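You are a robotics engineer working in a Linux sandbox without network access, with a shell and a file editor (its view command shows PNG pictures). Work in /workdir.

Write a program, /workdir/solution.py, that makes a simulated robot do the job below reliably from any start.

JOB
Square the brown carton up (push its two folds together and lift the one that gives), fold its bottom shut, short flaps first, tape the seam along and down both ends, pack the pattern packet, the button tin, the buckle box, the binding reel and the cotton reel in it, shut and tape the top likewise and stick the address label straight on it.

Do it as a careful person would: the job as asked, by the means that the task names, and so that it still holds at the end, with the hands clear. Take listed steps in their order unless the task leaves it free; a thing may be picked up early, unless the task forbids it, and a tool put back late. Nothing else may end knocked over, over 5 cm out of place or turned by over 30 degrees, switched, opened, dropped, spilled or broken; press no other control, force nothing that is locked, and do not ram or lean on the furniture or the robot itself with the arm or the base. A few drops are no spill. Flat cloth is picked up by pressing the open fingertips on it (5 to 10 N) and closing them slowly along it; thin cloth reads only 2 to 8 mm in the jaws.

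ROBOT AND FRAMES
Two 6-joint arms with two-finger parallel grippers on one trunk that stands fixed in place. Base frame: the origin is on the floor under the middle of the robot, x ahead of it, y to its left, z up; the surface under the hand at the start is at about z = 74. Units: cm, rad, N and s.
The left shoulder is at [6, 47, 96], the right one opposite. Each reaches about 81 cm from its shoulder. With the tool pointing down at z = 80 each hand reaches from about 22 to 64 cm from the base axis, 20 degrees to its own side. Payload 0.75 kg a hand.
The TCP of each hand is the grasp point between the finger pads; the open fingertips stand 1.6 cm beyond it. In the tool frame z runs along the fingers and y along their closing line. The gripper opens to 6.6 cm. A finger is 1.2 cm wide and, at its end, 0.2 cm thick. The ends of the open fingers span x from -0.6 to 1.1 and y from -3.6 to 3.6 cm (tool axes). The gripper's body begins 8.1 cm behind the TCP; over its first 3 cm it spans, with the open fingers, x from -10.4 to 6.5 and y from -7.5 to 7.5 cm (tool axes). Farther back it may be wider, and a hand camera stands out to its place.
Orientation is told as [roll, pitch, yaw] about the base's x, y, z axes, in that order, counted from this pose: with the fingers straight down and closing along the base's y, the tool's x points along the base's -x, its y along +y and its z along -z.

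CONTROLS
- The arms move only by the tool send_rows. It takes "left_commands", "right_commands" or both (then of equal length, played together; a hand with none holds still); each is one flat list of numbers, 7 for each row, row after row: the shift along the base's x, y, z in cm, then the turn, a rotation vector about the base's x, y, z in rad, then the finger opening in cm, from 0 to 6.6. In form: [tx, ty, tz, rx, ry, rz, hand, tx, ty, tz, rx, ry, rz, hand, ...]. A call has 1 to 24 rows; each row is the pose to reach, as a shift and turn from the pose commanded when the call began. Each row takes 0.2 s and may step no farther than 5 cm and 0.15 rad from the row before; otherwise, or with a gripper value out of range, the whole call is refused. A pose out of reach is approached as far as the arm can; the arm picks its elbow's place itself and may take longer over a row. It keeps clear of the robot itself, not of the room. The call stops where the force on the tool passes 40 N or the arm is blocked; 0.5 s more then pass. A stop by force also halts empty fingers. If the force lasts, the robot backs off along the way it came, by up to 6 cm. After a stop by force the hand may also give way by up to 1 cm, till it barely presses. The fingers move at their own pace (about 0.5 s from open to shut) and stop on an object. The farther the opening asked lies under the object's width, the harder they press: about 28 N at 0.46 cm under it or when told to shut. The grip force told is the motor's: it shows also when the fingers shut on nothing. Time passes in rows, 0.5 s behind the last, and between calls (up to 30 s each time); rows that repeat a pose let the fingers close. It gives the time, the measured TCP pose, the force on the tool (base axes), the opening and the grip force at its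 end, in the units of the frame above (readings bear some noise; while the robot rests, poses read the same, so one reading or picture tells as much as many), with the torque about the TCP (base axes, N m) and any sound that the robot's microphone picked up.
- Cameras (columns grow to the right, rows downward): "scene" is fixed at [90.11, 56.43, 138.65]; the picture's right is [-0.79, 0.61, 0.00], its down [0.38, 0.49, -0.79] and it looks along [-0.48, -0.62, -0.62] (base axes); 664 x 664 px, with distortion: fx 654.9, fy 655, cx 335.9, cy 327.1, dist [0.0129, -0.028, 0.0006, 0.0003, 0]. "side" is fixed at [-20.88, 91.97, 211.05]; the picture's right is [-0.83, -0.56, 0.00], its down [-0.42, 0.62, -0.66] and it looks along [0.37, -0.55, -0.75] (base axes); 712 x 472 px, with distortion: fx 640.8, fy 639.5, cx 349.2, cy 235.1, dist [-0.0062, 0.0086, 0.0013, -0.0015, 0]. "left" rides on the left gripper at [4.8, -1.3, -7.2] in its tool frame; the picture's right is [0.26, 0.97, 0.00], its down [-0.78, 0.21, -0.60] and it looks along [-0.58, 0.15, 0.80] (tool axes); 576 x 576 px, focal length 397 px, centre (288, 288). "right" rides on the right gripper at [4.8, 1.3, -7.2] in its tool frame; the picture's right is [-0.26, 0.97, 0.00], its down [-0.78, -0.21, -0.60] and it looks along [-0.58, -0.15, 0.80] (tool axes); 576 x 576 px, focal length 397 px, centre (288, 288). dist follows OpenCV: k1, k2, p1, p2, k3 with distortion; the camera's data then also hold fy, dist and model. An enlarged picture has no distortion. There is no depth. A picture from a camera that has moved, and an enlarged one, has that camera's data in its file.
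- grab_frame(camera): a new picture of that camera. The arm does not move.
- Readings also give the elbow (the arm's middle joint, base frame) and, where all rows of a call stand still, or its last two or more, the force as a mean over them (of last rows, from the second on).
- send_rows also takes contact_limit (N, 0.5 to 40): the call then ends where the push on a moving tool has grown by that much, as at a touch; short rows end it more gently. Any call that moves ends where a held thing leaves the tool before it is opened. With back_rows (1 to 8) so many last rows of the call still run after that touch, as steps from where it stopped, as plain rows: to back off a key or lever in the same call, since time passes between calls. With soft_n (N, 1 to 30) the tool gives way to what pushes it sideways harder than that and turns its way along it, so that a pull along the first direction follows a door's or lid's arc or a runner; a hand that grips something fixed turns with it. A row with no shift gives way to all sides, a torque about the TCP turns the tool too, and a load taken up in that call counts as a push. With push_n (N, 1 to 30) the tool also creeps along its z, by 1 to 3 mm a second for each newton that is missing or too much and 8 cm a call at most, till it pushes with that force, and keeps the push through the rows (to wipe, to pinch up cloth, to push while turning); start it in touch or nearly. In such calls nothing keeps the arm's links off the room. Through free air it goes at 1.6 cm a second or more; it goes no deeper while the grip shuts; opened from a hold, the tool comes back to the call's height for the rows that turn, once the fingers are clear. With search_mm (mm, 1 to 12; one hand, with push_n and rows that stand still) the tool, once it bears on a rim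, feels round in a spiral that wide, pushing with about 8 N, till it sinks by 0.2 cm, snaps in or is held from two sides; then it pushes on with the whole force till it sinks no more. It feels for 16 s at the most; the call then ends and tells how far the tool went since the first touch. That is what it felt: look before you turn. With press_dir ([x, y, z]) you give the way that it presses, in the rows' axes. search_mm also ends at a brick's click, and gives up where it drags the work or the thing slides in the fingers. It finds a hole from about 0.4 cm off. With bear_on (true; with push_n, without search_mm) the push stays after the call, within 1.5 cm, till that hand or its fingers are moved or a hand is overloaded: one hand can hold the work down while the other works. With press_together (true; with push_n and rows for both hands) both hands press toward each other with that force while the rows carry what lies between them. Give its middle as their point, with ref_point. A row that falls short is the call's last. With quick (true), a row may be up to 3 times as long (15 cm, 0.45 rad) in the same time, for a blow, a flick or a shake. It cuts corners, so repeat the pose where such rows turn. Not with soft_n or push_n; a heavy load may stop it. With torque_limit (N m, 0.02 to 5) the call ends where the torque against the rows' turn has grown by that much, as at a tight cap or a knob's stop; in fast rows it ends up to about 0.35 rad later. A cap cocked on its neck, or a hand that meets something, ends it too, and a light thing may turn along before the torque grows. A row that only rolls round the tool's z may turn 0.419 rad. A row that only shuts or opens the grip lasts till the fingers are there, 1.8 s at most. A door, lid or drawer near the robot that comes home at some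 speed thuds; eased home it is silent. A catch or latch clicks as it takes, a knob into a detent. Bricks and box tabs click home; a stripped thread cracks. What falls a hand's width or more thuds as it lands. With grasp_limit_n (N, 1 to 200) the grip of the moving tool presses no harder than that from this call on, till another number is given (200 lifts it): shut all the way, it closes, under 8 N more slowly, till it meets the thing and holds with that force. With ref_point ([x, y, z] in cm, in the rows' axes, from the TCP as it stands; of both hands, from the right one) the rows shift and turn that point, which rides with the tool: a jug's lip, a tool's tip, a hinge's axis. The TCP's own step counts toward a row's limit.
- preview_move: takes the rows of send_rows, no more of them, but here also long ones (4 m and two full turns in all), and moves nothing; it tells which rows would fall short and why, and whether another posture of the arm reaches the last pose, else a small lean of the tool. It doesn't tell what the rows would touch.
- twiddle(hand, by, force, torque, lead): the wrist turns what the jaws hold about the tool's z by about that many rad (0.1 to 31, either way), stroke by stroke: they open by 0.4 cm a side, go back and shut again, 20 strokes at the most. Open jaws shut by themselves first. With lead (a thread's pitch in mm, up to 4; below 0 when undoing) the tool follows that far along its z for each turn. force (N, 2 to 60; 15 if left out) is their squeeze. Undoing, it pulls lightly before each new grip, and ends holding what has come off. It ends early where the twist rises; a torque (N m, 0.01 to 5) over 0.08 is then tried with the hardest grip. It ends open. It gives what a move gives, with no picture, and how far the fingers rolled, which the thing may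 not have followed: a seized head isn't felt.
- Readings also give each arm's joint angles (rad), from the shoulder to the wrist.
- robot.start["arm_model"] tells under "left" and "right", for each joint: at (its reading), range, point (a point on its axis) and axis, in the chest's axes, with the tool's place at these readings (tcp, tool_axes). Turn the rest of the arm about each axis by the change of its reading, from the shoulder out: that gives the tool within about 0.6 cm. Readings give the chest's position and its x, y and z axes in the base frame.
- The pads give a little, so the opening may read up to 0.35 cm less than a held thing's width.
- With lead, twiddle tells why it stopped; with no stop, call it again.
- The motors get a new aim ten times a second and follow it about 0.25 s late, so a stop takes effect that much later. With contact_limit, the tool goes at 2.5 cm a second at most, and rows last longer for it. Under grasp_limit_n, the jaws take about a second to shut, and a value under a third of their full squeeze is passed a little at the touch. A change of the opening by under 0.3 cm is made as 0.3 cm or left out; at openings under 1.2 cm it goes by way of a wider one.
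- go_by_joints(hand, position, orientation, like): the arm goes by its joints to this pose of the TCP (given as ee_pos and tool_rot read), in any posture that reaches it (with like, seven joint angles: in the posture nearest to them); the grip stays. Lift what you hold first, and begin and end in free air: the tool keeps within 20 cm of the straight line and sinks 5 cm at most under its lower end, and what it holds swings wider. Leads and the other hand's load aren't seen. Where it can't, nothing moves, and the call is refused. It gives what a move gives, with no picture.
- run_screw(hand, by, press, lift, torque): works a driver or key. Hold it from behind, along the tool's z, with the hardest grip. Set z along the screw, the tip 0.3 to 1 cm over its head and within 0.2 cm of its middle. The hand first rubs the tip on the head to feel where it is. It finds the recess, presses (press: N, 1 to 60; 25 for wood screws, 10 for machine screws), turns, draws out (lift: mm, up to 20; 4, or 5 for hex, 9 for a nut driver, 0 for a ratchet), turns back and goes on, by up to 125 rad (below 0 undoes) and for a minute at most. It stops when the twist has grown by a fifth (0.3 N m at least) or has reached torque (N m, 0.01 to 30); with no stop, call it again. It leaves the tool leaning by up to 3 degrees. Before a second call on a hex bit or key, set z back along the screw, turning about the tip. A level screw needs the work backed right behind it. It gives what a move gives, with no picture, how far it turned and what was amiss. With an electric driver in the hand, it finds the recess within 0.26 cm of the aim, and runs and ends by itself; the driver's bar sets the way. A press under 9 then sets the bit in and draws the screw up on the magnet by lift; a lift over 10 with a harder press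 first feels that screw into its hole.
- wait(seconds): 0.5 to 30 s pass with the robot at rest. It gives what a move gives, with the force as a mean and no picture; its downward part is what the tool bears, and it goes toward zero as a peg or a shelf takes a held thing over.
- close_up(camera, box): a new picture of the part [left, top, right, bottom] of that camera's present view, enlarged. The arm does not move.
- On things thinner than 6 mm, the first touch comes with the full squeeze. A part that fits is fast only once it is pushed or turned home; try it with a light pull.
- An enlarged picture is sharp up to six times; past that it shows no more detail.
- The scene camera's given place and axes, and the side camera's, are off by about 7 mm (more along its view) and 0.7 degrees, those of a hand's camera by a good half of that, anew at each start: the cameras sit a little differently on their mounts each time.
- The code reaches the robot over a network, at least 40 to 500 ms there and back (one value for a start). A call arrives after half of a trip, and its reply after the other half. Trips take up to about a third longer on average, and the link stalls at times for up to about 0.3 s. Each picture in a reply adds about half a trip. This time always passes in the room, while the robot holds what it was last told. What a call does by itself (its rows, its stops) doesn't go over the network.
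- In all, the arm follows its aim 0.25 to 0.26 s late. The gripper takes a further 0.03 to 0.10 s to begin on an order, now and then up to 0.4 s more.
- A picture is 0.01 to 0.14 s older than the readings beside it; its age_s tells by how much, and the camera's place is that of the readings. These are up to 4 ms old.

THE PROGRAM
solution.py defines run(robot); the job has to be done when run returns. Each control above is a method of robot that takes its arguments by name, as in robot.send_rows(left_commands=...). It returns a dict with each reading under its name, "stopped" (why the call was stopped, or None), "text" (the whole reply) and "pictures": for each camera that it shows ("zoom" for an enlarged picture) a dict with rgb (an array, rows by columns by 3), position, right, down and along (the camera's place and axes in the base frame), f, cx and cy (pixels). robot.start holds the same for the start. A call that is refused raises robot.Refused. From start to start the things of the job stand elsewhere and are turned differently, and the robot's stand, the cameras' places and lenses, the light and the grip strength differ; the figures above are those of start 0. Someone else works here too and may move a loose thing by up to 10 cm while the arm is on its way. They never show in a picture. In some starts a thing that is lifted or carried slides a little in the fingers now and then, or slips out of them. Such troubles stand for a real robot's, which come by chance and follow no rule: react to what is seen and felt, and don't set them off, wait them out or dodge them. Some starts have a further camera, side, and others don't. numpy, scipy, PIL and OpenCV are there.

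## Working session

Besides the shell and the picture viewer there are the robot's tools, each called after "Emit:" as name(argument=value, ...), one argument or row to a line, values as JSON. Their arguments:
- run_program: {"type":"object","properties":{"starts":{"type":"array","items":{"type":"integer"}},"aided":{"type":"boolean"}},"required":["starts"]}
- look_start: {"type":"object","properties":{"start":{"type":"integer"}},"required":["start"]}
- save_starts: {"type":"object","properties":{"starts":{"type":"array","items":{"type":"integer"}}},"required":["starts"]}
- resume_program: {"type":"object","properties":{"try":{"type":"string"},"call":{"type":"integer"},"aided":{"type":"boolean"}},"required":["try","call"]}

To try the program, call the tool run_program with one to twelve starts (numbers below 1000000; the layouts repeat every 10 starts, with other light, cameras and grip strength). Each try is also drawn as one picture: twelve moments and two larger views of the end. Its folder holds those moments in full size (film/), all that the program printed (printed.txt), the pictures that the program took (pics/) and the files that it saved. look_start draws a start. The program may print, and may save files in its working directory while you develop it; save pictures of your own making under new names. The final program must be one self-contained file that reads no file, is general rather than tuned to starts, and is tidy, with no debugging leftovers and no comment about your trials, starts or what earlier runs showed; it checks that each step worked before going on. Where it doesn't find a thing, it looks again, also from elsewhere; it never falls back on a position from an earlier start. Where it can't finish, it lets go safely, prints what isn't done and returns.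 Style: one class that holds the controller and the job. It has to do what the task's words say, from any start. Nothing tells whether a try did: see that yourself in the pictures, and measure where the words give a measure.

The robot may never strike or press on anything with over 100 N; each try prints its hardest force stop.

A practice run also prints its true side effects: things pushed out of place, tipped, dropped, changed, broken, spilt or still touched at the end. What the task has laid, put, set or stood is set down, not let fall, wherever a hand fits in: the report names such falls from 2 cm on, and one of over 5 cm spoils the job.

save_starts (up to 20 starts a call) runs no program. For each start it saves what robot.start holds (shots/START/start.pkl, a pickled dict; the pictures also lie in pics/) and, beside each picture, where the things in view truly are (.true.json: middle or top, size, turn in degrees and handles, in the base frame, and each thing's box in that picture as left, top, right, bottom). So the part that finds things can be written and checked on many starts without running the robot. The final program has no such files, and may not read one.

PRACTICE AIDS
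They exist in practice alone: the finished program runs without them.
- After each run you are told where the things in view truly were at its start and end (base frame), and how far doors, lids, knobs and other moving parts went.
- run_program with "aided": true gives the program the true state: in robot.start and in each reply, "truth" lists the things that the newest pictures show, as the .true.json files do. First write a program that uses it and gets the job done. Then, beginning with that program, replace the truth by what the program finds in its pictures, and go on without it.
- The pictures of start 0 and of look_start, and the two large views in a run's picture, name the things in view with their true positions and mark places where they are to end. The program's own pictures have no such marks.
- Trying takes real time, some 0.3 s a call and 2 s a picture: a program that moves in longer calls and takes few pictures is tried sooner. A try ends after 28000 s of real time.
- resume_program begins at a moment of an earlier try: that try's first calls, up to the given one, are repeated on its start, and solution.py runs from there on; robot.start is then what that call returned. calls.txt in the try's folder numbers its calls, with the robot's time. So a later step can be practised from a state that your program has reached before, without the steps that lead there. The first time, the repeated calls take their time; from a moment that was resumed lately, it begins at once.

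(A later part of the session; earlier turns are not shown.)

View /workdir/v/m.png

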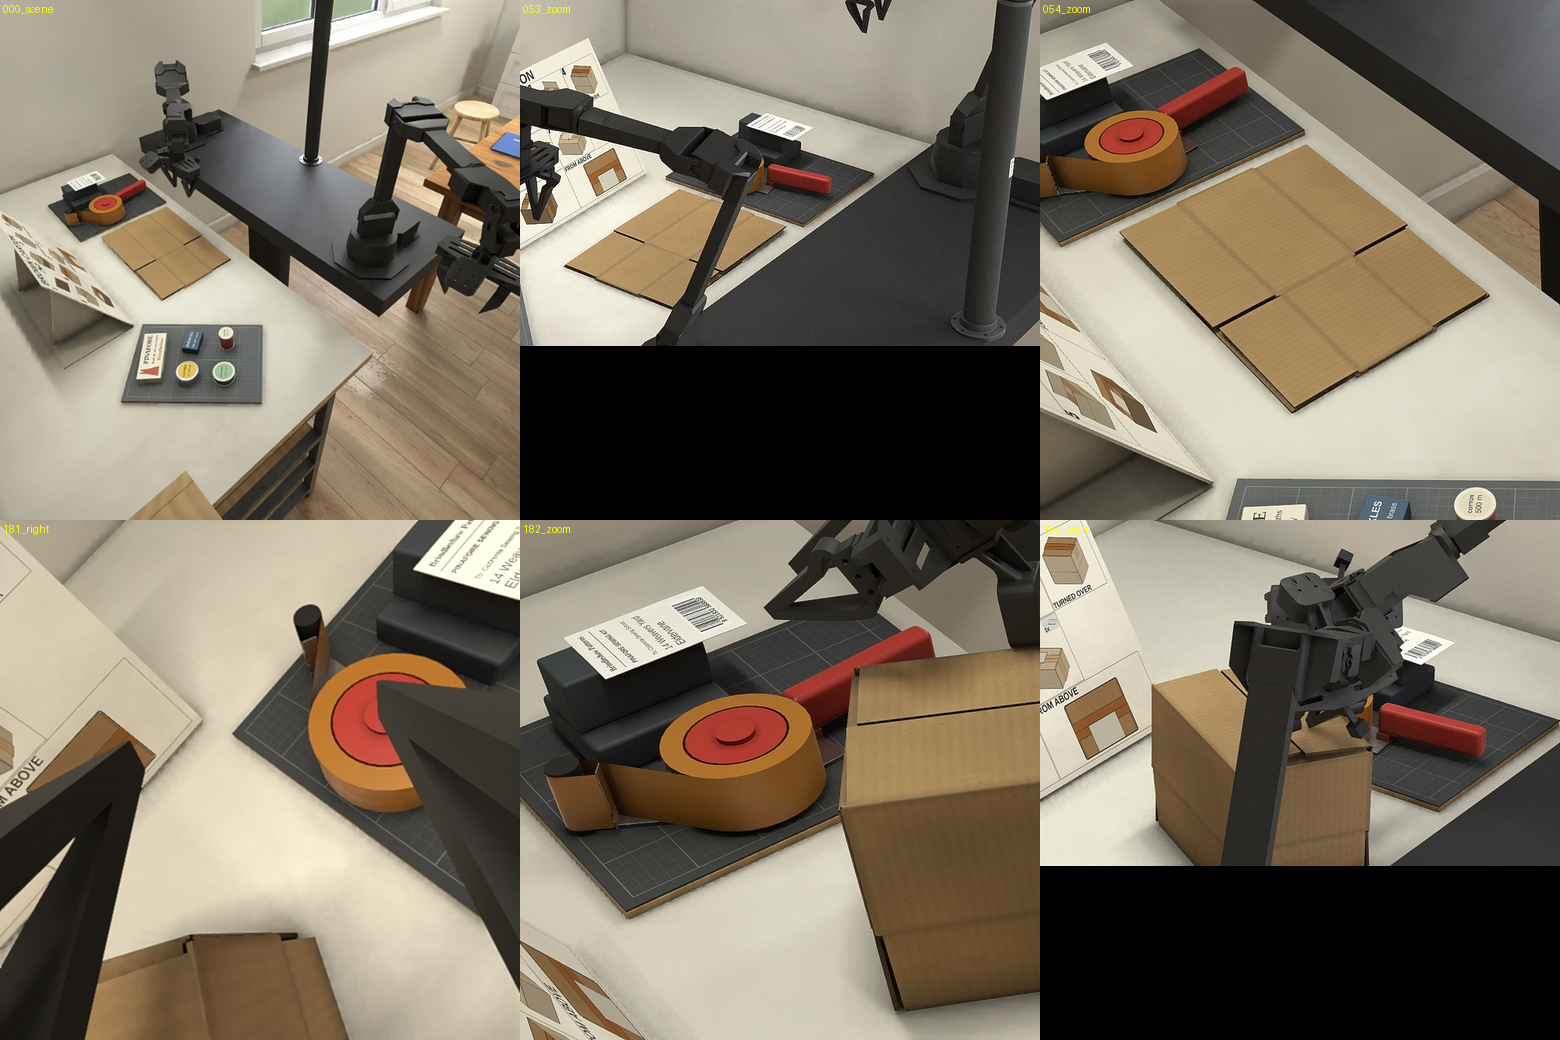

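```bash
cd /workdir && ls src && wc -l src/*.py && cat src/00_head.py src/05_sight.py
```

```text
00_head.py
05_sight.py
09_class.py
10_motion.py
20_look.py
30_square.py
40_turn.py
50_tape.py
60_flip.py
70_pack.py
80_label.py
85_job.py
90_dev.py
   174 src/00_head.py
   342 src/05_sight.py
     1 src/09_class.py
   191 src/10_motion.py
   175 src/20_look.py
   163 src/30_square.py
   165 src/40_turn.py
   233 src/50_tape.py
    48 src/60_flip.py
   116 src/70_pack.py
    88 src/80_label.py
    30 src/85_job.py
   128 src/90_dev.py
  1854 total
"""Square a flat carton, tape its bottom, pack it, tape its top and label it, with two arms."""
import re
from collections import namedtuple
from contextlib import suppress
from types import SimpleNamespace

import cv2
import numpy as np
from scipy.ndimage import map_coordinates
from scipy.optimize import least_squares
from scipy.spatial.transform import Rotation

HANDS = ("left", "right")
UP = np.array([0.0, 0.0, 1.0])
TABLE, CLUTTER = 74.0, 8.5

# Arm: shoulder places, link lengths (cm), joint ranges (rad) and joint stiffness (N m / rad).
SHOULDER = {"left": np.array([6.0, 47.0, 96.0]), "right": np.array([6.0, -47.0, 96.0])}
MIRROR = {"left": -1.0, "right": 1.0}
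UPPER_ARM, FOREARM, HAND, ELBOW_OFFSET = 30.594, 30.0, 19.97, np.arctan2(6, 30)
JOINT_RANGE = np.array([[-3.054, 3.054], [-1.815, 1.2217], [0.035, 3.1067],
                        [-3.054, 3.054], [-1.8326, 2.199], [-3.054, 3.054]])
STIFFNESS = np.array([76.0, 150.0, 230.0, 65.0, 100.0, 15.0])
# Droop of each joint (mrad) for a cm of lever of elbow, wrist, hand and hand camera, and its friction (mrad, share of droop).
WEIGHT = np.array([[0, 0, 0, 0], [0.172, 0.349, 0.37, -0.09], [0, 0.283, 0, 0],
                   [0, 0, 0.97, -0.04], [0, 0, 0.72, -0.19], [0, 0, 0, 0.48]])
FRICTION = np.array([[4.8, 2.1, 2.0, 3.2, 2.6, 6.3], [0, 0.53, 0.88, 0.07, 0.11, 0]])
TIP, MIDDLE, EDGE, OPEN, SPREAD = 1.6, 0.39, 0.49, 6.6, 5.0
# A finger's faces near its end: where they lie in the tool's x and, from the opening, in its y, and how they slope.
FINGER_X, FINGER_Y = [(-0.1, -0.4), (0.88, 0.19)], [(0, 0.12), (0.15, 0.47)]
# How far the six joints (degrees), a hand camera's place (cm) and its axes (degrees) may be from what is read.
ARM_SPREAD = [1.3, 0.7, 0.7, 3, 1.5, 3, 0.35, 0.35, 0.35, 0.4, 0.4, 0.4]

# Points that outline a hand, in tool axes from the TCP.
OUTLINE = np.array([(x, side * y, z) for side in (-1, 1) for x, y, z in [
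    (0, 3.6, 1.6), (0, 0.5, 1.6), (1.8, 4.5, -3), (-1.8, 4.5, -3), (2.8, 7.5, -8.1), (-2.8, 7.5, -8.1), (2.8, 7.5, -12),
    (-2.8, 7.5, -12), (6.5, 2.3, -6.5), (6.5, 2.3, -9), (-7, 2.2, -9), (-10.4, 2.2, -10), (-10.4, 2.2, -14),
    (3.5, 3.5, -16), (-3.5, 3.5, -16), (3.5, 3.5, -23), (-3.5, 3.5, -23)]])

# Carton, between its creases.
LONG, WIDE, HIGH, FLAP, CARD, SLOT = 22.0, 15.0, 10.1, 7.5, 0.35, 0.7
# How far the long flaps stay bent outward while the carton is packed.
SPLAY = 18

# Tape gun, in its own axes: x from handle to roller, z along the roller.
ROLLER, ROLLER_RADIUS, HANDLE = np.array([14.25, -5.0, 0.0]), 1.15, np.array([-5.2, -1.7, 0.0])
ROLL, ROLL_RADIUS = np.array([3.7, 0.6, 0.0]), 5.35
GUN_OUTLINE = np.array([(x, y, z) for z in (-2.9, 2.9) for x, y in [(15.4, -6.2), (15.4, -2.5), (8, 5), (3.7, 6.3), (-2, 3), (-15.3, -1.7)]])

# The goods: their size, the colours looked for from afar and from close by, the width of a round one's coloured part, where they
# are gripped (from their middle), their place in the carton (along it and above its floor) and the lean of the hand there.
Good = namedtuple("Good", "size colours mark grip place level lean")
GOODS = {"pattern packet": Good((13.0, 5.6, 2.0), ("pale", "pale"), None, -1.2, 2.2, 0.0, 6),
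         "button tin": Good((5.4, 5.4, 2.4), ("yellow", "yellow"), 4.3, 0.0, -1.3, 2.0, 10),
         "buckle box": Good((5.6, 4.0, 2.2), ("blue", "blue"), None, 0.0, 4.9, 2.0, -5),
         "binding reel": Good((5.2, 5.2, 2.2), ("green", "green"), 4.1, 0.0, -0.7, 4.4, 10),
         "cotton reel": Good((3.6, 3.6, 5.0), ("white on red", "pale"), 3.45, 0.0, -7.2, 0.0, 30)}
BOARD = TABLE + 0.9
LABEL, FEEDER = (11.4, 7.6, 0.02), TABLE + 8.4


def vec(*values):
    return np.array(values, float)


def unit(v):
    return np.asarray(v, float) / np.linalg.norm(v)


def sind(a):
    return np.sin(np.radians(a))


def cosd(a):
    return np.cos(np.radians(a))


def heading(a):
    """The level unit vector at an azimuth in degrees."""
    return vec(cosd(a), sind(a), 0)


def azimuth(v):
    return np.degrees(np.arctan2(v[1], v[0]))


def rotation(rotvec):
    return Rotation.from_rotvec(rotvec).as_matrix()


def turn(axis, degrees):
    return rotation(unit(axis) * np.radians(degrees))


def rotvec(R):
    return Rotation.from_matrix(R).as_rotvec()


def tool_axes(z, y):
    """Tool axes with the fingers along z and their closing line as near to y as it gets."""
    z = unit(z)
    y = unit(y - z * (y @ z))
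    return np.column_stack([np.cross(y, z), y, z])


def about_y(a):
    c, s = np.cos(a), np.sin(a)
    return np.array([[c, 0, s], [0, 1, 0], [-s, 0, c]])


def about_z(a):
    c, s = np.cos(a), np.sin(a)
    return np.array([[c, -s, 0], [s, c, 0], [0, 0, 1]])


def forward(hand, q):
    """The TCP's place and axes at the six joint angles q."""
    m = MIRROR[hand]
    waist = about_z(m * q[0])
    fore = waist @ about_y(q[1] + q[2])
    R = fore @ about_z(m * q[3]) @ about_y(q[4]) @ about_z(m * q[5])
    upper = waist @ about_y(q[1] + ELBOW_OFFSET)
    return SHOULDER[hand] + upper[:, 2] * UPPER_ARM + fore[:, 2] * FOREARM + R[:, 2] * HAND, R


def stretch(hand, p, R):
    """How far the wrist is from the shoulder with the tool at this pose."""
    return np.linalg.norm(p - R[:, 2] * HAND - SHOULDER[hand])


def postures(hand, p, R):
    """The two sets of joint angles that reach a pose, or come nearest to it."""
    m = MIRROR[hand]
    w = p - R[:, 2] * HAND - SHOULDER[hand]
    waist = np.arctan2(w[1], w[0])
    bend = np.arccos(np.clip((w @ w - UPPER_ARM ** 2 - FOREARM ** 2) / (2 * UPPER_ARM * FOREARM), -1, 0.95))
    lift = np.arctan2(np.hypot(w[0], w[1]), w[2]) - np.arctan2(FOREARM * np.sin(bend), UPPER_ARM + FOREARM * np.cos(bend))
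    M = (about_z(waist) @ about_y(lift + bend)).T @ R
    roll, pitch, spin = np.arctan2(M[1, 2], M[0, 2]), np.arccos(np.clip(M[2, 2], -1, 1)), np.arctan2(M[2, 1], -M[2, 0])
    arm = [m * waist, lift - ELBOW_OFFSET, bend + ELBOW_OFFSET]
    return (vec(*arm, m * roll, pitch, m * spin),
            vec(*arm, m * (roll - np.copysign(np.pi, roll)), -pitch, m * (spin - np.copysign(np.pi, spin))))


def room(q):
    """The least distance of a joint from the end of its range."""
    return min((q - JOINT_RANGE[:, 0]).min(), (JOINT_RANGE[:, 1] - q).min())


def nearest_posture(hand, p, R, near):
    return min(postures(hand, p, R), key=lambda q: np.abs(q - near).sum())


def yielding(hand, q):
    """The joints' droop under the arm's own weight, and their give for a force and a torque (N, N cm) at the TCP, in rad."""
    def marks(q):
        p, R = forward(hand, q)
        spin = R @ axes.T
        return vec(*p, spin[2, 1], spin[0, 2], spin[1, 0],
                   UPPER_ARM * np.cos(q[1] + ELBOW_OFFSET), p[2] - R[2, 2] * HAND, R[2, 2] * 10, R[2, 0] * 10)

    axes = forward(hand, q)[1]
    slopes = (np.array([marks(q + 1e-5 * e) for e in np.eye(6)]) - marks(q)) / 1e-5
    return -(slopes[:, 6:] * WEIGHT).sum(axis=1) / 1000, slopes[:, :6] / STIFFNESS[:, None] / 100


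def wrench(force, lever=np.zeros(3)):
    """A force that acts at `lever` from the TCP, with its torque."""
    return vec(*force, *np.cross(lever, force))


def at_tip(point, R, edge=0.0, side=0.0):
    """The TCP pose that puts the fingertips' middle at a point, or a spot beside it along the tool's x and y."""
    return point - R @ vec(MIDDLE + edge, side, TIP), R


# -------------------------------------------------------------------- shapes, and fitting them to pictures

CUBE = np.array([(x, y, z) for x in (-0.5, 0.5) for y in (-0.5, 0.5) for z in (-0.5, 0.5)])
# The places of the table, for maps of it from above.
STEP = 0.5
GRID = np.stack(np.meshgrid(np.arange(10, 85, STEP), np.arange(-80, 80, STEP), indexing="ij"), axis=-1)


def block(centre, axes, size):
    return centre + CUBE * size @ np.transpose(axes)


def disc(centre, axes, diameter, height):
    ring = [(cosd(a) * diameter / 2, sind(a) * diameter / 2, z * height) for a in range(0, 360, 15) for z in (-0.5, 0.5)]
    return centre + np.array(ring) @ np.transpose(axes)


def carton_plates(centre, along, top, shear=90.0, upper=(0, 0, 0, 0), lower=(0, 0, 0, 0)):
    """The walls and flaps of the carton. Flaps are told by how far they are folded in: front, left, back, right."""
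    across = np.cross(top, along)
    slant = across * sind(shear) - along * cosd(shear)
    plates = []
    for i, (way, length, out) in enumerate([(along, LONG, -slant * WIDE), (slant, WIDE, along * LONG),
                                            (-along, LONG, slant * WIDE), (-slant, WIDE, -along * LONG)]):
        normal, middle = np.cross(way, top), centre + out / 2
        plates.append(block(middle + normal * CARD / 2, np.transpose([way, top, normal]), (length, HIGH, CARD)))
        for end, angle in ((top, upper[i]), (-top, lower[i])):
            flap, face = end * cosd(angle) - normal * sind(angle), normal * cosd(angle) + end * sind(angle)
            hinge = middle + end * (HIGH / 2 - CARD * (i % 2))
            plates.append(block(hinge + flap * FLAP / 2 + face * CARD / 2, np.transpose([way, flap, face]), (length - SLOT, FLAP, CARD)))
    return plates


def project(view, points):
    local = (np.asarray(points) - view.origin) @ view.axes
    return local[..., :2] / np.maximum(local[..., 2:], 1.0) * view.f + view.centre


def moved(view, change):
    """The view from a camera that is shifted by change[:3] and turned by change[3:] degrees."""
    return SimpleNamespace(**{**vars(view), "origin": view.origin + change[:3], "axes": rotation(np.radians(change[3:])) @ view.axes})


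def outside(view, solids, pixels):
    """How far pixels lie outside the outline of convex solids, in cm at the solids."""
    distance = np.full(len(pixels), np.inf)
    for solid in solids:
        flat = project(view, solid)
        hull = flat[cv2.convexHull(flat.astype(np.float32), returnPoints=False)[:, 0]]
        sides = np.roll(hull, -1, axis=0) - hull
        normals = sides[:, ::-1] * (1, -1) / (np.hypot(*sides.T)[:, None] + 1e-9)
        distance = np.minimum(distance, (normals @ pixels.T - (normals * hull).sum(axis=1)[:, None]).max(axis=0))
    return distance * np.linalg.norm(np.mean([s[0] for s in solids], axis=0) - view.origin) / view.f


def grown(mask, pixels):
    """A mask widened, or below zero narrowed, by so many pixels."""
    size = 2 * abs(int(pixels)) + 1
    return (cv2.dilate if pixels > 0 else cv2.erode)(mask.astype(np.uint8), np.ones((size, size), np.uint8)) > 0


def cleaned(mask, pixels=1):
    return grown(grown(mask, -pixels), pixels)


def distances(mask):
    """How far each pixel is from a mask."""
    return np.minimum(cv2.distanceTransform((~mask).astype(np.uint8), cv2.DIST_L2, 3), 1e4)


def covered(view, solids):
    """The pixels that solids cover."""
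    mask = np.zeros(view.light.shape, np.uint8)
    for solid in solids:
        if ((solid - view.origin) @ view.axes[:, 2]).min() > 1:
            cv2.fillConvexPoly(mask, cv2.convexHull(np.clip(project(view, solid), -1e4, 1e4).round().astype(np.int32)), 1)
    return mask > 0


def evidence(view, thing, backdrop, solids, margin, count=250):
    """Sample pixels of a thing, of the backdrop and of the border between them, within a margin of solids."""
    def sample(mask):
        pixels = np.argwhere(mask & (beyond < reach))[:, ::-1] + 0.5
        return pixels[np.random.default_rng(0).permutation(len(pixels))[:count]]

    model, reach = covered(view, solids), margin * view.f / np.linalg.norm(solids[0][0] - view.origin)
    inward, outward, beyond = distances(thing), distances(backdrop), distances(model) - distances(~model)
    facing = np.sum(np.multiply(np.gradient(inward - outward), np.gradient(beyond)), axis=0) > 0
    return sample(facing & (inward + outward < 4.5) & (np.abs(inward - outward) < 1.1)), sample(thing), sample(backdrop & (beyond > -reach))


def misfit(view, solids, samples):
    border, thing, backdrop = np.split(outside(view, solids, np.vstack(samples)), np.cumsum([len(s) for s in samples[:2]]))
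    return np.concatenate([border, np.maximum(thing, 0), np.minimum(backdrop, 0)])


def fit(misses, guess, spread, scales=(1.5, 0.5, 0.15), start=None):
    """The values near a guess that make the misses least, with ever less regard for large misses."""
    guess, spread = vec(*guess), vec(*spread)

    def residuals(x, scale):
        miss = misses(guess + x * spread) / scale
        return np.concatenate([miss / np.sqrt(1 + miss ** 2) / 2, x])

    def slopes(x, scale):
        return (np.array([residuals(x + 1e-4 * e, scale) for e in np.eye(len(x))]) - residuals(x, scale)).T / 1e-4

    x = np.zeros(len(guess)) if start is None else (start - guess) / spread
    for scale in scales:
        x = least_squares(residuals, x, slopes, args=(scale,), method="lm", ftol=1e-3, xtol=1e-3, max_nfev=25).x
    return guess + x * spread


def match(views, masks, shape, guesses, spread, margins):
    """Fit a shape to the outlines in views, from each guess and looking ever farther round it, until it fits.

    Gives its values, the share of pixels that speak against them and the length of outline that bears them out."""
    def gather(x, margin, count=250):
        return [evidence(view, *mask, shape(*x), margin, count) for view, mask in zip(views, shown)]

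    def misses(x):
        solids = shape(*x)
        return np.concatenate([misfit(view, solids, sample) for view, sample in zip(views, samples)])

    shown, fits, fine = [masks(view) for view in views], [], min(margins) / 2
    for margin in margins:
        for guess in guesses:
            samples = gather(guess, margin)
            x = fit(misses, guess, spread, (margin / 2, margin / 5))
            samples = gather(x, fine)
            x = fit(misses, guess, spread, (fine / 3, 0.12), x)
            samples, solids = gather(x, fine), shape(*x)
            length = sum((np.abs(outside(view, solids, border)) < 0.3).sum() * np.linalg.norm(solids[0][0] - view.origin) / view.f / 2
                         for view, (border, _, _) in zip(views, gather(x, 0.5, 3000)))
            fits.append((x, np.mean(np.abs(np.append(misses(x), 1)) > 0.4), length))
        best = max(fits, key=lambda result: result[2] * (1 - result[1]) ** 3)
        if best[1] < 0.04:
            break
    return best


def sampled(view, image, points):
    """A picture's values at rows and columns of points; NaN where the picture doesn't reach."""
    pixels = project(view, points).astype(np.float32) - 0.5
    pixels[(points - view.origin) @ view.axes[:, 2] < 1] = -9
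    return cv2.remap(image.astype(np.float32), pixels[..., 0], pixels[..., 1], cv2.INTER_LINEAR, borderValue=np.nan)


def overhead(view, image, height):
    """A map of a picture's values on a level plane."""
    return sampled(view, image, np.insert(GRID, 2, height, axis=2))


def mapped(values, points):
    """The values of a map of the table at some points."""
    return map_coordinates(values, ((points[:, :2] - GRID[0, 0]) / STEP).T, order=1, mode="nearest")


def stripe(view, image, line, across, width):
    """How far beside a line of points a stripe of some width runs that is higher than its sides, and by how much it is."""
    aside, half = np.arange(-6, 6.01, 0.05), width / 2
    strip = sampled(view, image, line[:, None] + aside[:, None] * across)
    rises = np.nan_to_num(strip[:, 6:] - strip[:, :-6]).mean(axis=0)
    height = np.interp(aside - half, aside[3:-3], rises) - np.interp(aside + half, aside[3:-3], rises)
    best = np.argmax(np.where(np.abs(aside) < 3.2, height, -9))
    return aside[best], height[best]


def search(views, sought, region):
    """The x, y and yaw at which a shape best covers a thing and is surrounded by backdrop, and how well it does so."""
    _, signs, _, shape, height, yaws = sought
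    maps = [np.nan_to_num(overhead(view, thing * 1.0 - backdrop, height)) for view in views for thing, backdrop in [signs(view)]]
    score, best = np.clip(np.sum(maps, axis=0), -1, 1), (-np.inf, None, 0)
    for yaw in yaws:
        stamp = np.zeros((141 * 5, 141 * 5), np.uint8)
        for solid in shape(0, 0, yaw):
            cv2.fillConvexPoly(stamp, cv2.convexHull((solid[:, 1::-1] / STEP * 5 + 352).round().astype(np.int32)), 1)
        inner, ring = (cv2.filter2D(score, -1, k[2::5, 2::5] / np.float32(k[2::5, 2::5].sum()), borderType=cv2.BORDER_CONSTANT)
                       for k in (grown(stamp, -3), grown(stamp, 14) & ~grown(stamp, 4)))
        merit = np.where(region, inner + np.minimum(inner, -ring), -2)
        at = np.unravel_index(np.argmax(merit), score.shape)
        if merit[at] > best[0]:
            best = (merit[at], vec(*GRID[at], yaw), min(inner[at], -ring[at]))
    return best[1:]


def tones(rgb, white=None):
    """Brightness, redness and yellowness of each pixel, against the white of the table."""
    colour = cv2.GaussianBlur(rgb.astype(np.float32), (0, 0), 0.8) + 2
    light, tint = colour.mean(axis=2), np.log(colour[..., :2] / colour[..., 1:])
    if white is None:
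        plain = (np.abs(tint).sum(axis=2) < 0.4) & (colour.max(axis=2) < 245)
        white = np.median(tint[plain & (light >= np.percentile(light[plain], 75))], axis=0)
    return light / np.percentile(light, 97), tint[..., 0] - white[0], tint[..., 1] - white[1], white


def card_masks(view):
    """The pixels that show card, and those that show table, wall or floor."""
    light, red, yellow = view.light, view.red, view.yellow
    wooden = cv2.GaussianBlur(np.nan_to_num(1.22 * red - yellow), (0, 0), 3)
    card = (red > 0.12) & (yellow > 0.21) & (yellow < 0.6) & (light > 0.12) & (wooden < 0)
    bare = (red + yellow < 0.24) & (light > 0.45)
    floor = (red > 0.08) & (red < 0.3) & (light > 0.25) & (wooden > 0.012)
    return cleaned(card, 2), cleaned(bare) | cleaned(floor, 4)


def gun_masks(view):
    """The pixels of the tape gun's red handle and orange roll, and those that are surely something else."""
    warmth = view.red + view.yellow / 2
    return cleaned((warmth > 0.55) & (view.light > 0.1)), cleaned(warmth < 0.42)


def colour_masks(colour):
    """Masks for a printed thing of some colour; pale things stand out from the dark boards only, which may be in the sun."""
    def masks(view):
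        light, red, yellow = view.light, view.red, view.yellow
        centimetre = view.f / (view.origin[2] - TABLE)
        brightest = cv2.dilate(cv2.blur(np.nan_to_num(light), (5, 5)), np.ones((2 * int(2.5 * centimetre) + 1,) * 2, np.uint8))
        grey = (light < 0.65 * brightest) & (np.abs(red) < 0.09) & (yellow < 0.02)
        cream = (light > 0.42) & (np.abs(red - 0.03) < 0.06) & (np.abs(yellow - 0.09) < 0.07)
        white = (light > 0.62) & (np.abs(red) < 0.09) & (yellow < 0.2) & ~grey | cream
        thing = {"yellow": (yellow > 0.45) & (red < 0.33) & (light > 0.25),
                 "green": (red < -0.11) & (yellow > 0.03) & (light > 0.35),
                 "blue": (red < -0.14) & (yellow < -0.12) & (red + yellow < -0.32),
                 "white": white, "pale": white | (red > 0.3),
                 "white on red": white & grown(cleaned((red > 0.45) & (yellow < 0.5 * red)), 3.6 * centimetre)}[colour]
        letter = np.ceil(centimetre / 4)
        thing = cleaned(grown(grown(cleaned(thing), letter), -letter), letter / 2)
        dark = cleaned((light < 0.4) | (light < 0.62) & (red + yellow < -0.04) | grey, 2)
        return thing, ~thing & {"white": dark, "pale": dark, "white on red": np.isfinite(light) & ~white}.get(colour, np.isfinite(light))
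    return masks


def print_masks(view):
    """The pixels of white paper with print on it, and those that are not white."""
    centimetre = view.f / (view.origin[2] - FEEDER) * -view.axes[2, 2]
    light = np.nan_to_num(view.light)
    paper = cv2.morphologyEx(light, cv2.MORPH_CLOSE, np.ones((2 * int(0.25 * centimetre) + 3,) * 2, np.uint8))
    white = colour_masks("white")(view)[0]
    printed = white & cleaned(grown(grown(white, -1) & (light < 0.85 * paper), centimetre), 1.4 * centimetre)
    return printed, ~white & np.isfinite(view.light)


def stuck_masks(view):
    """The pixels of white paper, and those of card and tape."""
    paper = colour_masks("white")(view)[0]
    return paper, cleaned(view.red > 0.12) & ~paper


def good_shape(good):
    """What is looked for of one of the goods: a disc on its top, or its whole body."""
    def shape(x, y, yaw, support=BOARD):
        if good.mark:
            depth = good.size[2] if good.mark > good.size[0] - 0.5 else 0.02
            return [disc(vec(x, y, support + good.size[2] - depth / 2), np.eye(3), good.mark, depth)]
        return [block(vec(x, y, support + good.size[2] / 2), turn(UP, yaw), good.size)]
    return shape


def label_shape(x, y, yaw, height=FEEDER):
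    return [block(vec(x, y, height), turn(UP, yaw), LABEL)]


def gun_solids(centre, axes):
    return [disc(centre + axes @ ROLL, axes, 2 * ROLL_RADIUS, 5.0), block(centre + axes @ vec(-8.8, -1.6, 0), axes, (12.9, 2.3, 3.2))]


def resting_gun(x, y, yaw, height=TABLE + 3.8):
    return gun_solids(vec(x, y, height), turn(UP, yaw))


def lying(x, y, yaw, shear=2.0):
    """The carton on its front wall, whose middle is at x, y; `yaw` points along that wall to the left."""
    along = heading(yaw)
    centre = vec(x, y, TABLE + CARD) + (UP * sind(shear) - along * cosd(shear)) * WIDE / 2
    return carton_plates(centre, along, np.cross(along, UP), shear)


def standing(height):
    """The shape of the carton whose rim is at a height; flaps on the table stand straight or, under a low rim, are shut."""
    def shape(x, y, yaw, shear, *flaps):
        return carton_plates(vec(x, y, height - HIGH / 2), heading(yaw), UP, shear, flaps, [90 * (height < TABLE + HIGH + 2)] * 4)
    return shape


def fingers(gap, length=2.5):
    """The ends of the two fingers, in tool axes."""
    return [np.array([(x + back * slope, side * (gap / 2 + y + back * flare), TIP - back)
                      for back in (0, length) for x, slope in FINGER_X for y, flare in FINGER_Y]) for side in (-1, 1)]


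def carried(view, p, R):
    """A view given in tool axes, with the tool at a pose."""
    return SimpleNamespace(**{**vars(view), "origin": p + R @ view.origin, "axes": R @ view.axes})


def arm_errors(series, carton):
    """Joint offsets and camera mounts of both arms, and the flat carton's place, from each hand's views of it."""
    def placed(hand, view, errors):
        return carried(moved(view, errors[6:]), *forward(hand, view.joints + np.radians(errors[:6])))

    def misses(x):
        plates, parts = lying(*x[:3]), []
        for hand, errors in zip(HANDS, x[3:].reshape(2, -1)):
            parts += [misfit(placed(hand, view, errors), plates, view.samples) for view in series[hand]]
            parts.append(3 * misfit(moved(series[hand][0], errors[6:]), fingers(OPEN), tips[hand]))
        return np.concatenate(parts)

    tips = {}
    for hand, views in series.items():
        light = np.max([view.light for view in views], axis=0)
        border, _, backdrop = evidence(views[0], cleaned(light < 0.38), cleaned(light > 0.48), fingers(OPEN, 0.7), 0.9, 150)
        tips[hand] = (border, border[:0], backdrop)
    x = vec(*carton, *np.zeros(24))
    for margin, scales in ((5, (3, 1.2, 0.5)), (1, (0.25, 0.1))):
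        for hand, errors in zip(HANDS, x[3:].reshape(2, -1)):
            for view in series[hand]:
                view.samples = evidence(placed(hand, view, errors), *card_masks(view), lying(*x[:3]), margin, 150)
        x = fit(misses, vec(*carton, *np.zeros(24)), [3, 3, 3] + ARM_SPREAD * 2, scales, x)
    return x[:3], dict(zip(HANDS, x[3:].reshape(2, -1))), np.mean(np.abs(misses(x)) > 0.3)


def camera_error(views, solids):
    """How a fixed camera is shifted and turned, from its views of card in a known place, and the share of pixels against that."""
    def misses(change):
        return np.concatenate([misfit(moved(view, change), solids, sample) for view, sample in zip(views, samples)])

    change = np.zeros(6)
    for margin, scales in ((5, (2, 0.8)), (1, (0.3, 0.1))):
        samples = [evidence(moved(view, change), *card_masks(view), solids, margin) for view in views]
        change = fit(misses, np.zeros(6), [0.7, 0.7, 0.7, 0.6, 0.6, 0.6], scales, change)
    return change, np.mean(np.abs(np.append(misses(change), 1)) > 0.3) + (len(samples[0][0]) < 100)


# What is looked for on the table: its name, its masks from afar and from close by, its shape, the height of its upper face
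# and the ways it may be turned.
Sought = namedtuple("Sought", "name signs masks shape height yaws")
FLAT_CARTON = Sought("flat carton", card_masks, card_masks, lying, TABLE + 0.7, range(50, 131, 4))
TAPE_GUN = Sought("tape gun", gun_masks, gun_masks, resting_gun, TABLE + 5.5, range(-40, 61, 5))
ADDRESS_LABEL = Sought("address label", print_masks, colour_masks("white"), label_shape, FEEDER, range(-40, 41, 10))
```

```bash
cd /workdir && cat src/30_square.py
```

```text
    # ---------------------------------------------------------------- squaring the carton

    @staticmethod
    def leaning(inward, lean, cube_inward=True):
        """Tool axes: fingers down, their tips leaning toward `inward`, closing across that direction."""
        z = inward * sind(lean) - UP * cosd(lean)
        return tool_axes(z, np.cross(inward, UP) * (1 if cube_inward else -1))

    def sight_flat(self, hands=HANDS):
        """Look where the flat carton lies now: x, y and yaw."""
        place = self.locate(lying, [[*self.rim[:2], azimuth(self.along)]], [4, 4, 10], hands, 30)
        self.rim, self.along = vec(*place[:2], TABLE), heading(place[2])
        return place

    def crowding(self, place):
        """How badly the flat carton lies at a place: near the boards or the gun's roll, or with a long lever on an arm."""
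        def beside(*spots):
            """Points given by how far they are along the carton and to either side of its middle line."""
            return vec(*place[:2], TABLE) + np.array([(a, side * b, 0) for a, b in spots for side in (-1, 1)]) @ turn(UP, place[2]).T

        left, right = LONG / 2, -LONG / 2 - WIDE
        edges = self.clearance(beside(*((a, b) for a in (left, right) for b in (4, 8, 12.5))))
        tips = self.clearance(beside((left + 2.3, 2.8), (right - 2.5, 2.8)))
        roll = np.linalg.norm(beside((right - 6.1, 1.5), (right - 6.1, 4.5))[:, :2] - self.gun[:2] - (turn(UP, self.gun[2]) @ ROLL)[:2], axis=1)
        levers = vec(*((place[:2] - SHOULDER[h][:2]) @ heading(place[2] - 90)[:2] for h in HANDS))
        return sum(weight * (np.maximum(lack, 0) ** 2).sum() for weight, lack in (
            (4, 0.8 - edges), (1.2, 1.4 - tips), (1.5, ROLL_RADIUS + 1.3 - roll.min()), (0.06, levers - 39), (0.03, 28 - levers), (0.4, 38 - place[0])))

    def make_room(self):
        """Slide the flat carton to where a hand fits in beside each fold and both arms can push well."""
        self.gun = self.find(TAPE_GUN, "right", vec(42, -36, TABLE))
        steps = np.array([(x, y, 3 * yaw) for x in (-0.4, 0, 0.4) for y in (-0.4, 0, 0.4) for yaw in (-0.4, 0, 0.4)])
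        for tries in range(3, -1, -1):
            place = better = self.sight_flat()
            while self.crowding(nearby := min(better + steps, key=lambda x: self.crowding(x) + 0.01 * np.abs(x - better).sum())) < self.crowding(better) - 0.03:
                better = nearby
            self.note(f"gaps {place} {self.crowding(place):.1f} -> {better} {self.crowding(better):.1f} gun {self.gun}")
            if self.crowding(place) - self.crowding(better) < 1 or not tries:
                return
            self.drag(place, place + (better - place) * 1.2)
            self.rim, self.along = vec(*better[:2], TABLE), heading(better[2])

    def drag(self, start, end):
        """Slide the flat carton from one place to another with the fingertips of both hands on top of it."""
        def touch(place, height, press=0.0, pull=0.0):
            hands = []
            for a, side in ((7, 1), (-21, -1)):
                spot, first, last = (vec(*x[:2], TABLE + height) + heading(x[2]) * a for x in (place, start, end))
                force = (last - first) / (np.linalg.norm(last - first) + 0.5) * pull - UP * press
                hands.append((*at_tip(spot, self.leaning(-heading(place[2]) * side, 15), -EDGE), OPEN, force))
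            return hands

        self.swing(**{h: goal[:3] for h, goal in zip(HANDS, touch(start, 7))})
        self.both([touch(start, 1.3)], 1.5)
        self.both([touch(start, 1, 6)] + [touch(start + (end - start) * f, 1, 6, 3) for f in (0.2, 0.4, 0.6, 0.8, 1)], 1.0)
        self.both([touch(end, 1.3), touch(end, 9)])
        self.park(*HANDS)

    def both(self, holds, step=4.0):
        return self.follow(step, left=[h[0] for h in holds], right=[h[1] for h in holds])

    def square_up(self, over=139):
        """Push the folds together, lift the right one and bend the tube past square."""
        def hold(angle, tilt, force, back=0.0):
            """Both hands with the carton opened by `angle` and its left corner raised by `tilt` about the edge on the table."""
            shift = -left * np.interp(angle, [40, 90], [0, drift]) - UP * np.interp(angle, [40, 90], [0, 0.6])
            a = near + shift + LONG * (left * (cosd(tilt) - 1) + UP * sind(tilt)) + left * back
            b = far + shift + WIDE * (left * (1 - cosd(angle - tilt)) + UP * (sind(angle - tilt) - sind(2))) - left * back
            along = unit(b - a) * force
            return ((*at_tip(a, self.leaning(-left, max(22, angle - tilt - 37)), EDGE), SPREAD, along - UP * 2 * (angle < 15 and force > 0)),
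                    (*at_tip(b, self.leaning(left, np.interp(angle, [2, 8, 90, 150], [16, 23, 30, 40])), EDGE), SPREAD, -along))

        def apart():
            return np.linalg.norm(self.tips("left", EDGE) - self.tips("right", EDGE))

        fold, left = self.rim + self.along * LONG / 2, self.along
        drift = np.clip(fold[1] - 19, np.clip(4 - self.clearance(fold + np.outer(range(-12, 13, 4), np.cross(left, UP))).min(), -4, 0), 11)
        stop, lifter = self.leaning(-left, 22), self.leaning(left, 16)
        near, far = fold + left * 1.9, fold - left * (LONG + WIDE + 2.1)
        self.swing(left=(*at_tip(near + UP * 9, stop, -EDGE), SPREAD), right=(*at_tip(far + UP * 9, lifter, -EDGE), SPREAD))
        if np.linalg.norm(self.sight_flat(())[:2] - (fold - left * LONG / 2)[:2]) > 1:
            return
        self.move(left=at_tip(near + UP * 2, stop, -EDGE), right=at_tip(far + UP * 2, lifter, -EDGE))
        self.settle(*HANDS)
        self.land(left=at_tip(near, stop, -EDGE), right=at_tip(far, lifter, -EDGE))
        table = {h: self.tips(h, -EDGE)[2] for h in HANDS}
        self.note(f"landed {table['left']:.2f} {table['right']:.2f} {self.reply['left_wrist_force'][2]} {self.reply['right_wrist_force'][2]}")
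        # The carton only gives if the fingertips' leading edges meet the folds just where their two layers join.
        for hover in ((0.05, 0.48), (0.1, 0.62), (0.0, 0.35)):
            for _ in range(2):
                self.move(**{h: self.shifted(h, UP * (table[h] + dz - self.tips(h, -EDGE)[2])) for h, dz in zip(HANDS, hover)})
            self.move(0.6, right=self.shifted("right", left * (apart() - LONG - WIDE + 1.0)))
            near, far, flat = self.tips("left", EDGE), self.tips("right", EDGE), apart()
            self.both([hold(a, 0, f) for a, f in [(2, 8), (3, 14), (5, 16), (8, 18), (11, 20), (14, 21), (17, 21), (20, 18), (23, 16), (26, 14)]], 1.5)
            self.note(f"lifted {near[2] - table['left']:.2f} {far[2] - table['right']:.2f} {flat:.2f} {apart():.2f}")
            closer = flat - apart()
            if closer > 0.55:
                break
            self.both([hold(14, 0, 14), hold(5, 0, 12), hold(2, 0, 6), hold(2, 0, 0), hold(2, 0, 0, 0.7)], 1.5)
        if not 0.55 < closer < 3:
            for h in HANDS:
                self.adopt(h)
            self.move(**{h: self.shifted(h, UP * 8) for h in HANDS})
            return
        self.both([hold(a, 0, np.interp(a, [17, 38], [20, 5])) for a in range(29, 42, 3)] + [hold(a, (a - 42) * 0.66, 3) for a in range(46, 96, 5)])
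        self.both([hold(a, (a - 42) * 0.66, 3) for a in np.linspace(96, over, 13)])
        self.note("over", fold - left * 22 + UP * 8)
        self.both([hold(a, t, 0) for a, t in zip(np.linspace(over, 92, 12), np.linspace((over - 42) * 0.66, 22, 12))])
        p, R = self.aim["right"]
        self.both([(hold(92, t, 0)[0], (p - left * out + UP * out / 2, R)) for t, out in ((20, 2), (17, 5), (14, 8))])
        self.follow(1.0, left=[self.shifted("left", left * 3), self.shifted("left", left * 5 + UP * 3)])
        self.note("free", fold - left * 22 + UP * 8)

    def square(self):
        """Open the flat carton into a tube and stand that on its top flaps."""
        for _ in range(4):
            self.make_room()
            self.square_up()
            opened = (self.tips("left") - self.rim) @ self.along - LONG / 2 - 4
            self.park(*HANDS)
            guesses = [[*(self.rim + self.along * shift)[:2], azimuth(self.along), shear] for shift, shear in ((opened, 75), (0, 30), (0, 2))]
            x, y, yaw, shear = self.locate(lying, guesses, [4, 4, 10, 15], HANDS, 28)
            self.rim, self.along = vec(x, y, TABLE), heading(yaw)
            if shear > 12:
                break
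        if shear < 50:
            raise RuntimeError("the carton does not stay open")
        # The tube shifts to the left as its flaps are folded, and must not meet a board then.
        swept = block(heading(100) * 2.5, turn(UP, 100), (LONG + 6, WIDE, 0))
        place = max((vec(39.5, -y, TABLE) for y in range(9)), key=lambda p: min(self.clearance(p + swept).min(), 1))
        self.stand_up(self.rim, self.along, shear, place, 100)
        self.sight(hands=HANDS, slack=3)

    def stand_up(self, base, along, angle, place, yaw):
        """Pinch the upper bottom flap of the lying tube and raise it until the tube stands on its top flaps."""
        axis, slant = np.cross(along, UP), UP * sind(angle) - along * cosd(angle)
        centre, hinge = base + slant * WIDE / 2, base + slant * WIDE + UP * CARD * 1.5 - axis * HIGH / 2
        lever = UP * (WIDE + CARD) - axis * (HIGH + FLAP)

        def pinch(hinge, R, gap, back=0.0):
            z = R @ (axis * cosd(20) - along * sind(20))
            return hinge - R @ axis * 5.0 - z * back, tool_axes(z, R @ UP), gap

        self.blocks["carton"] = (centre, along, 13.5, 12.6, TABLE + 15.5)
        R = turn(along, 20)
        self.swing(left=pinch(hinge - UP * 0.8, R, OPEN, 7))
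        self.move(2, left=pinch(hinge - UP * 0.8, R, OPEN))
        self.follow(left=[pinch(hinge + UP * dz, R, gap) for dz, gap in ((0, 5), (1, 3), (2, 0), (3, 0))])
        self.note("pinched", centre)
        path = []
        for f in np.linspace(0, 1, 15):
            R = turn(UP, (yaw - azimuth(along)) * f) @ turn(along, 20 + 70 * f)
            spot = hinge + (place + heading(yaw - 90) * WIDE / 2 - hinge) * f
            spot[2] = TABLE + (R @ lever)[2] + np.interp(f, [0, 0.8, 1], [2.5, 2.5, 1.6])
            path.append(pinch(spot, R, 0))
        self.follow(left=path)
        self.note("up", place + UP * 14)
        self.grip("left", 5)
        self.move(left=self.shifted("left", UP * 5 + heading(yaw) * 3 - heading(yaw - 90) * 2))
        self.place(place + UP * (FLAP + HIGH + 0.1), yaw, 180 - angle + 8, [0] * 4)
        self.park("left")
```

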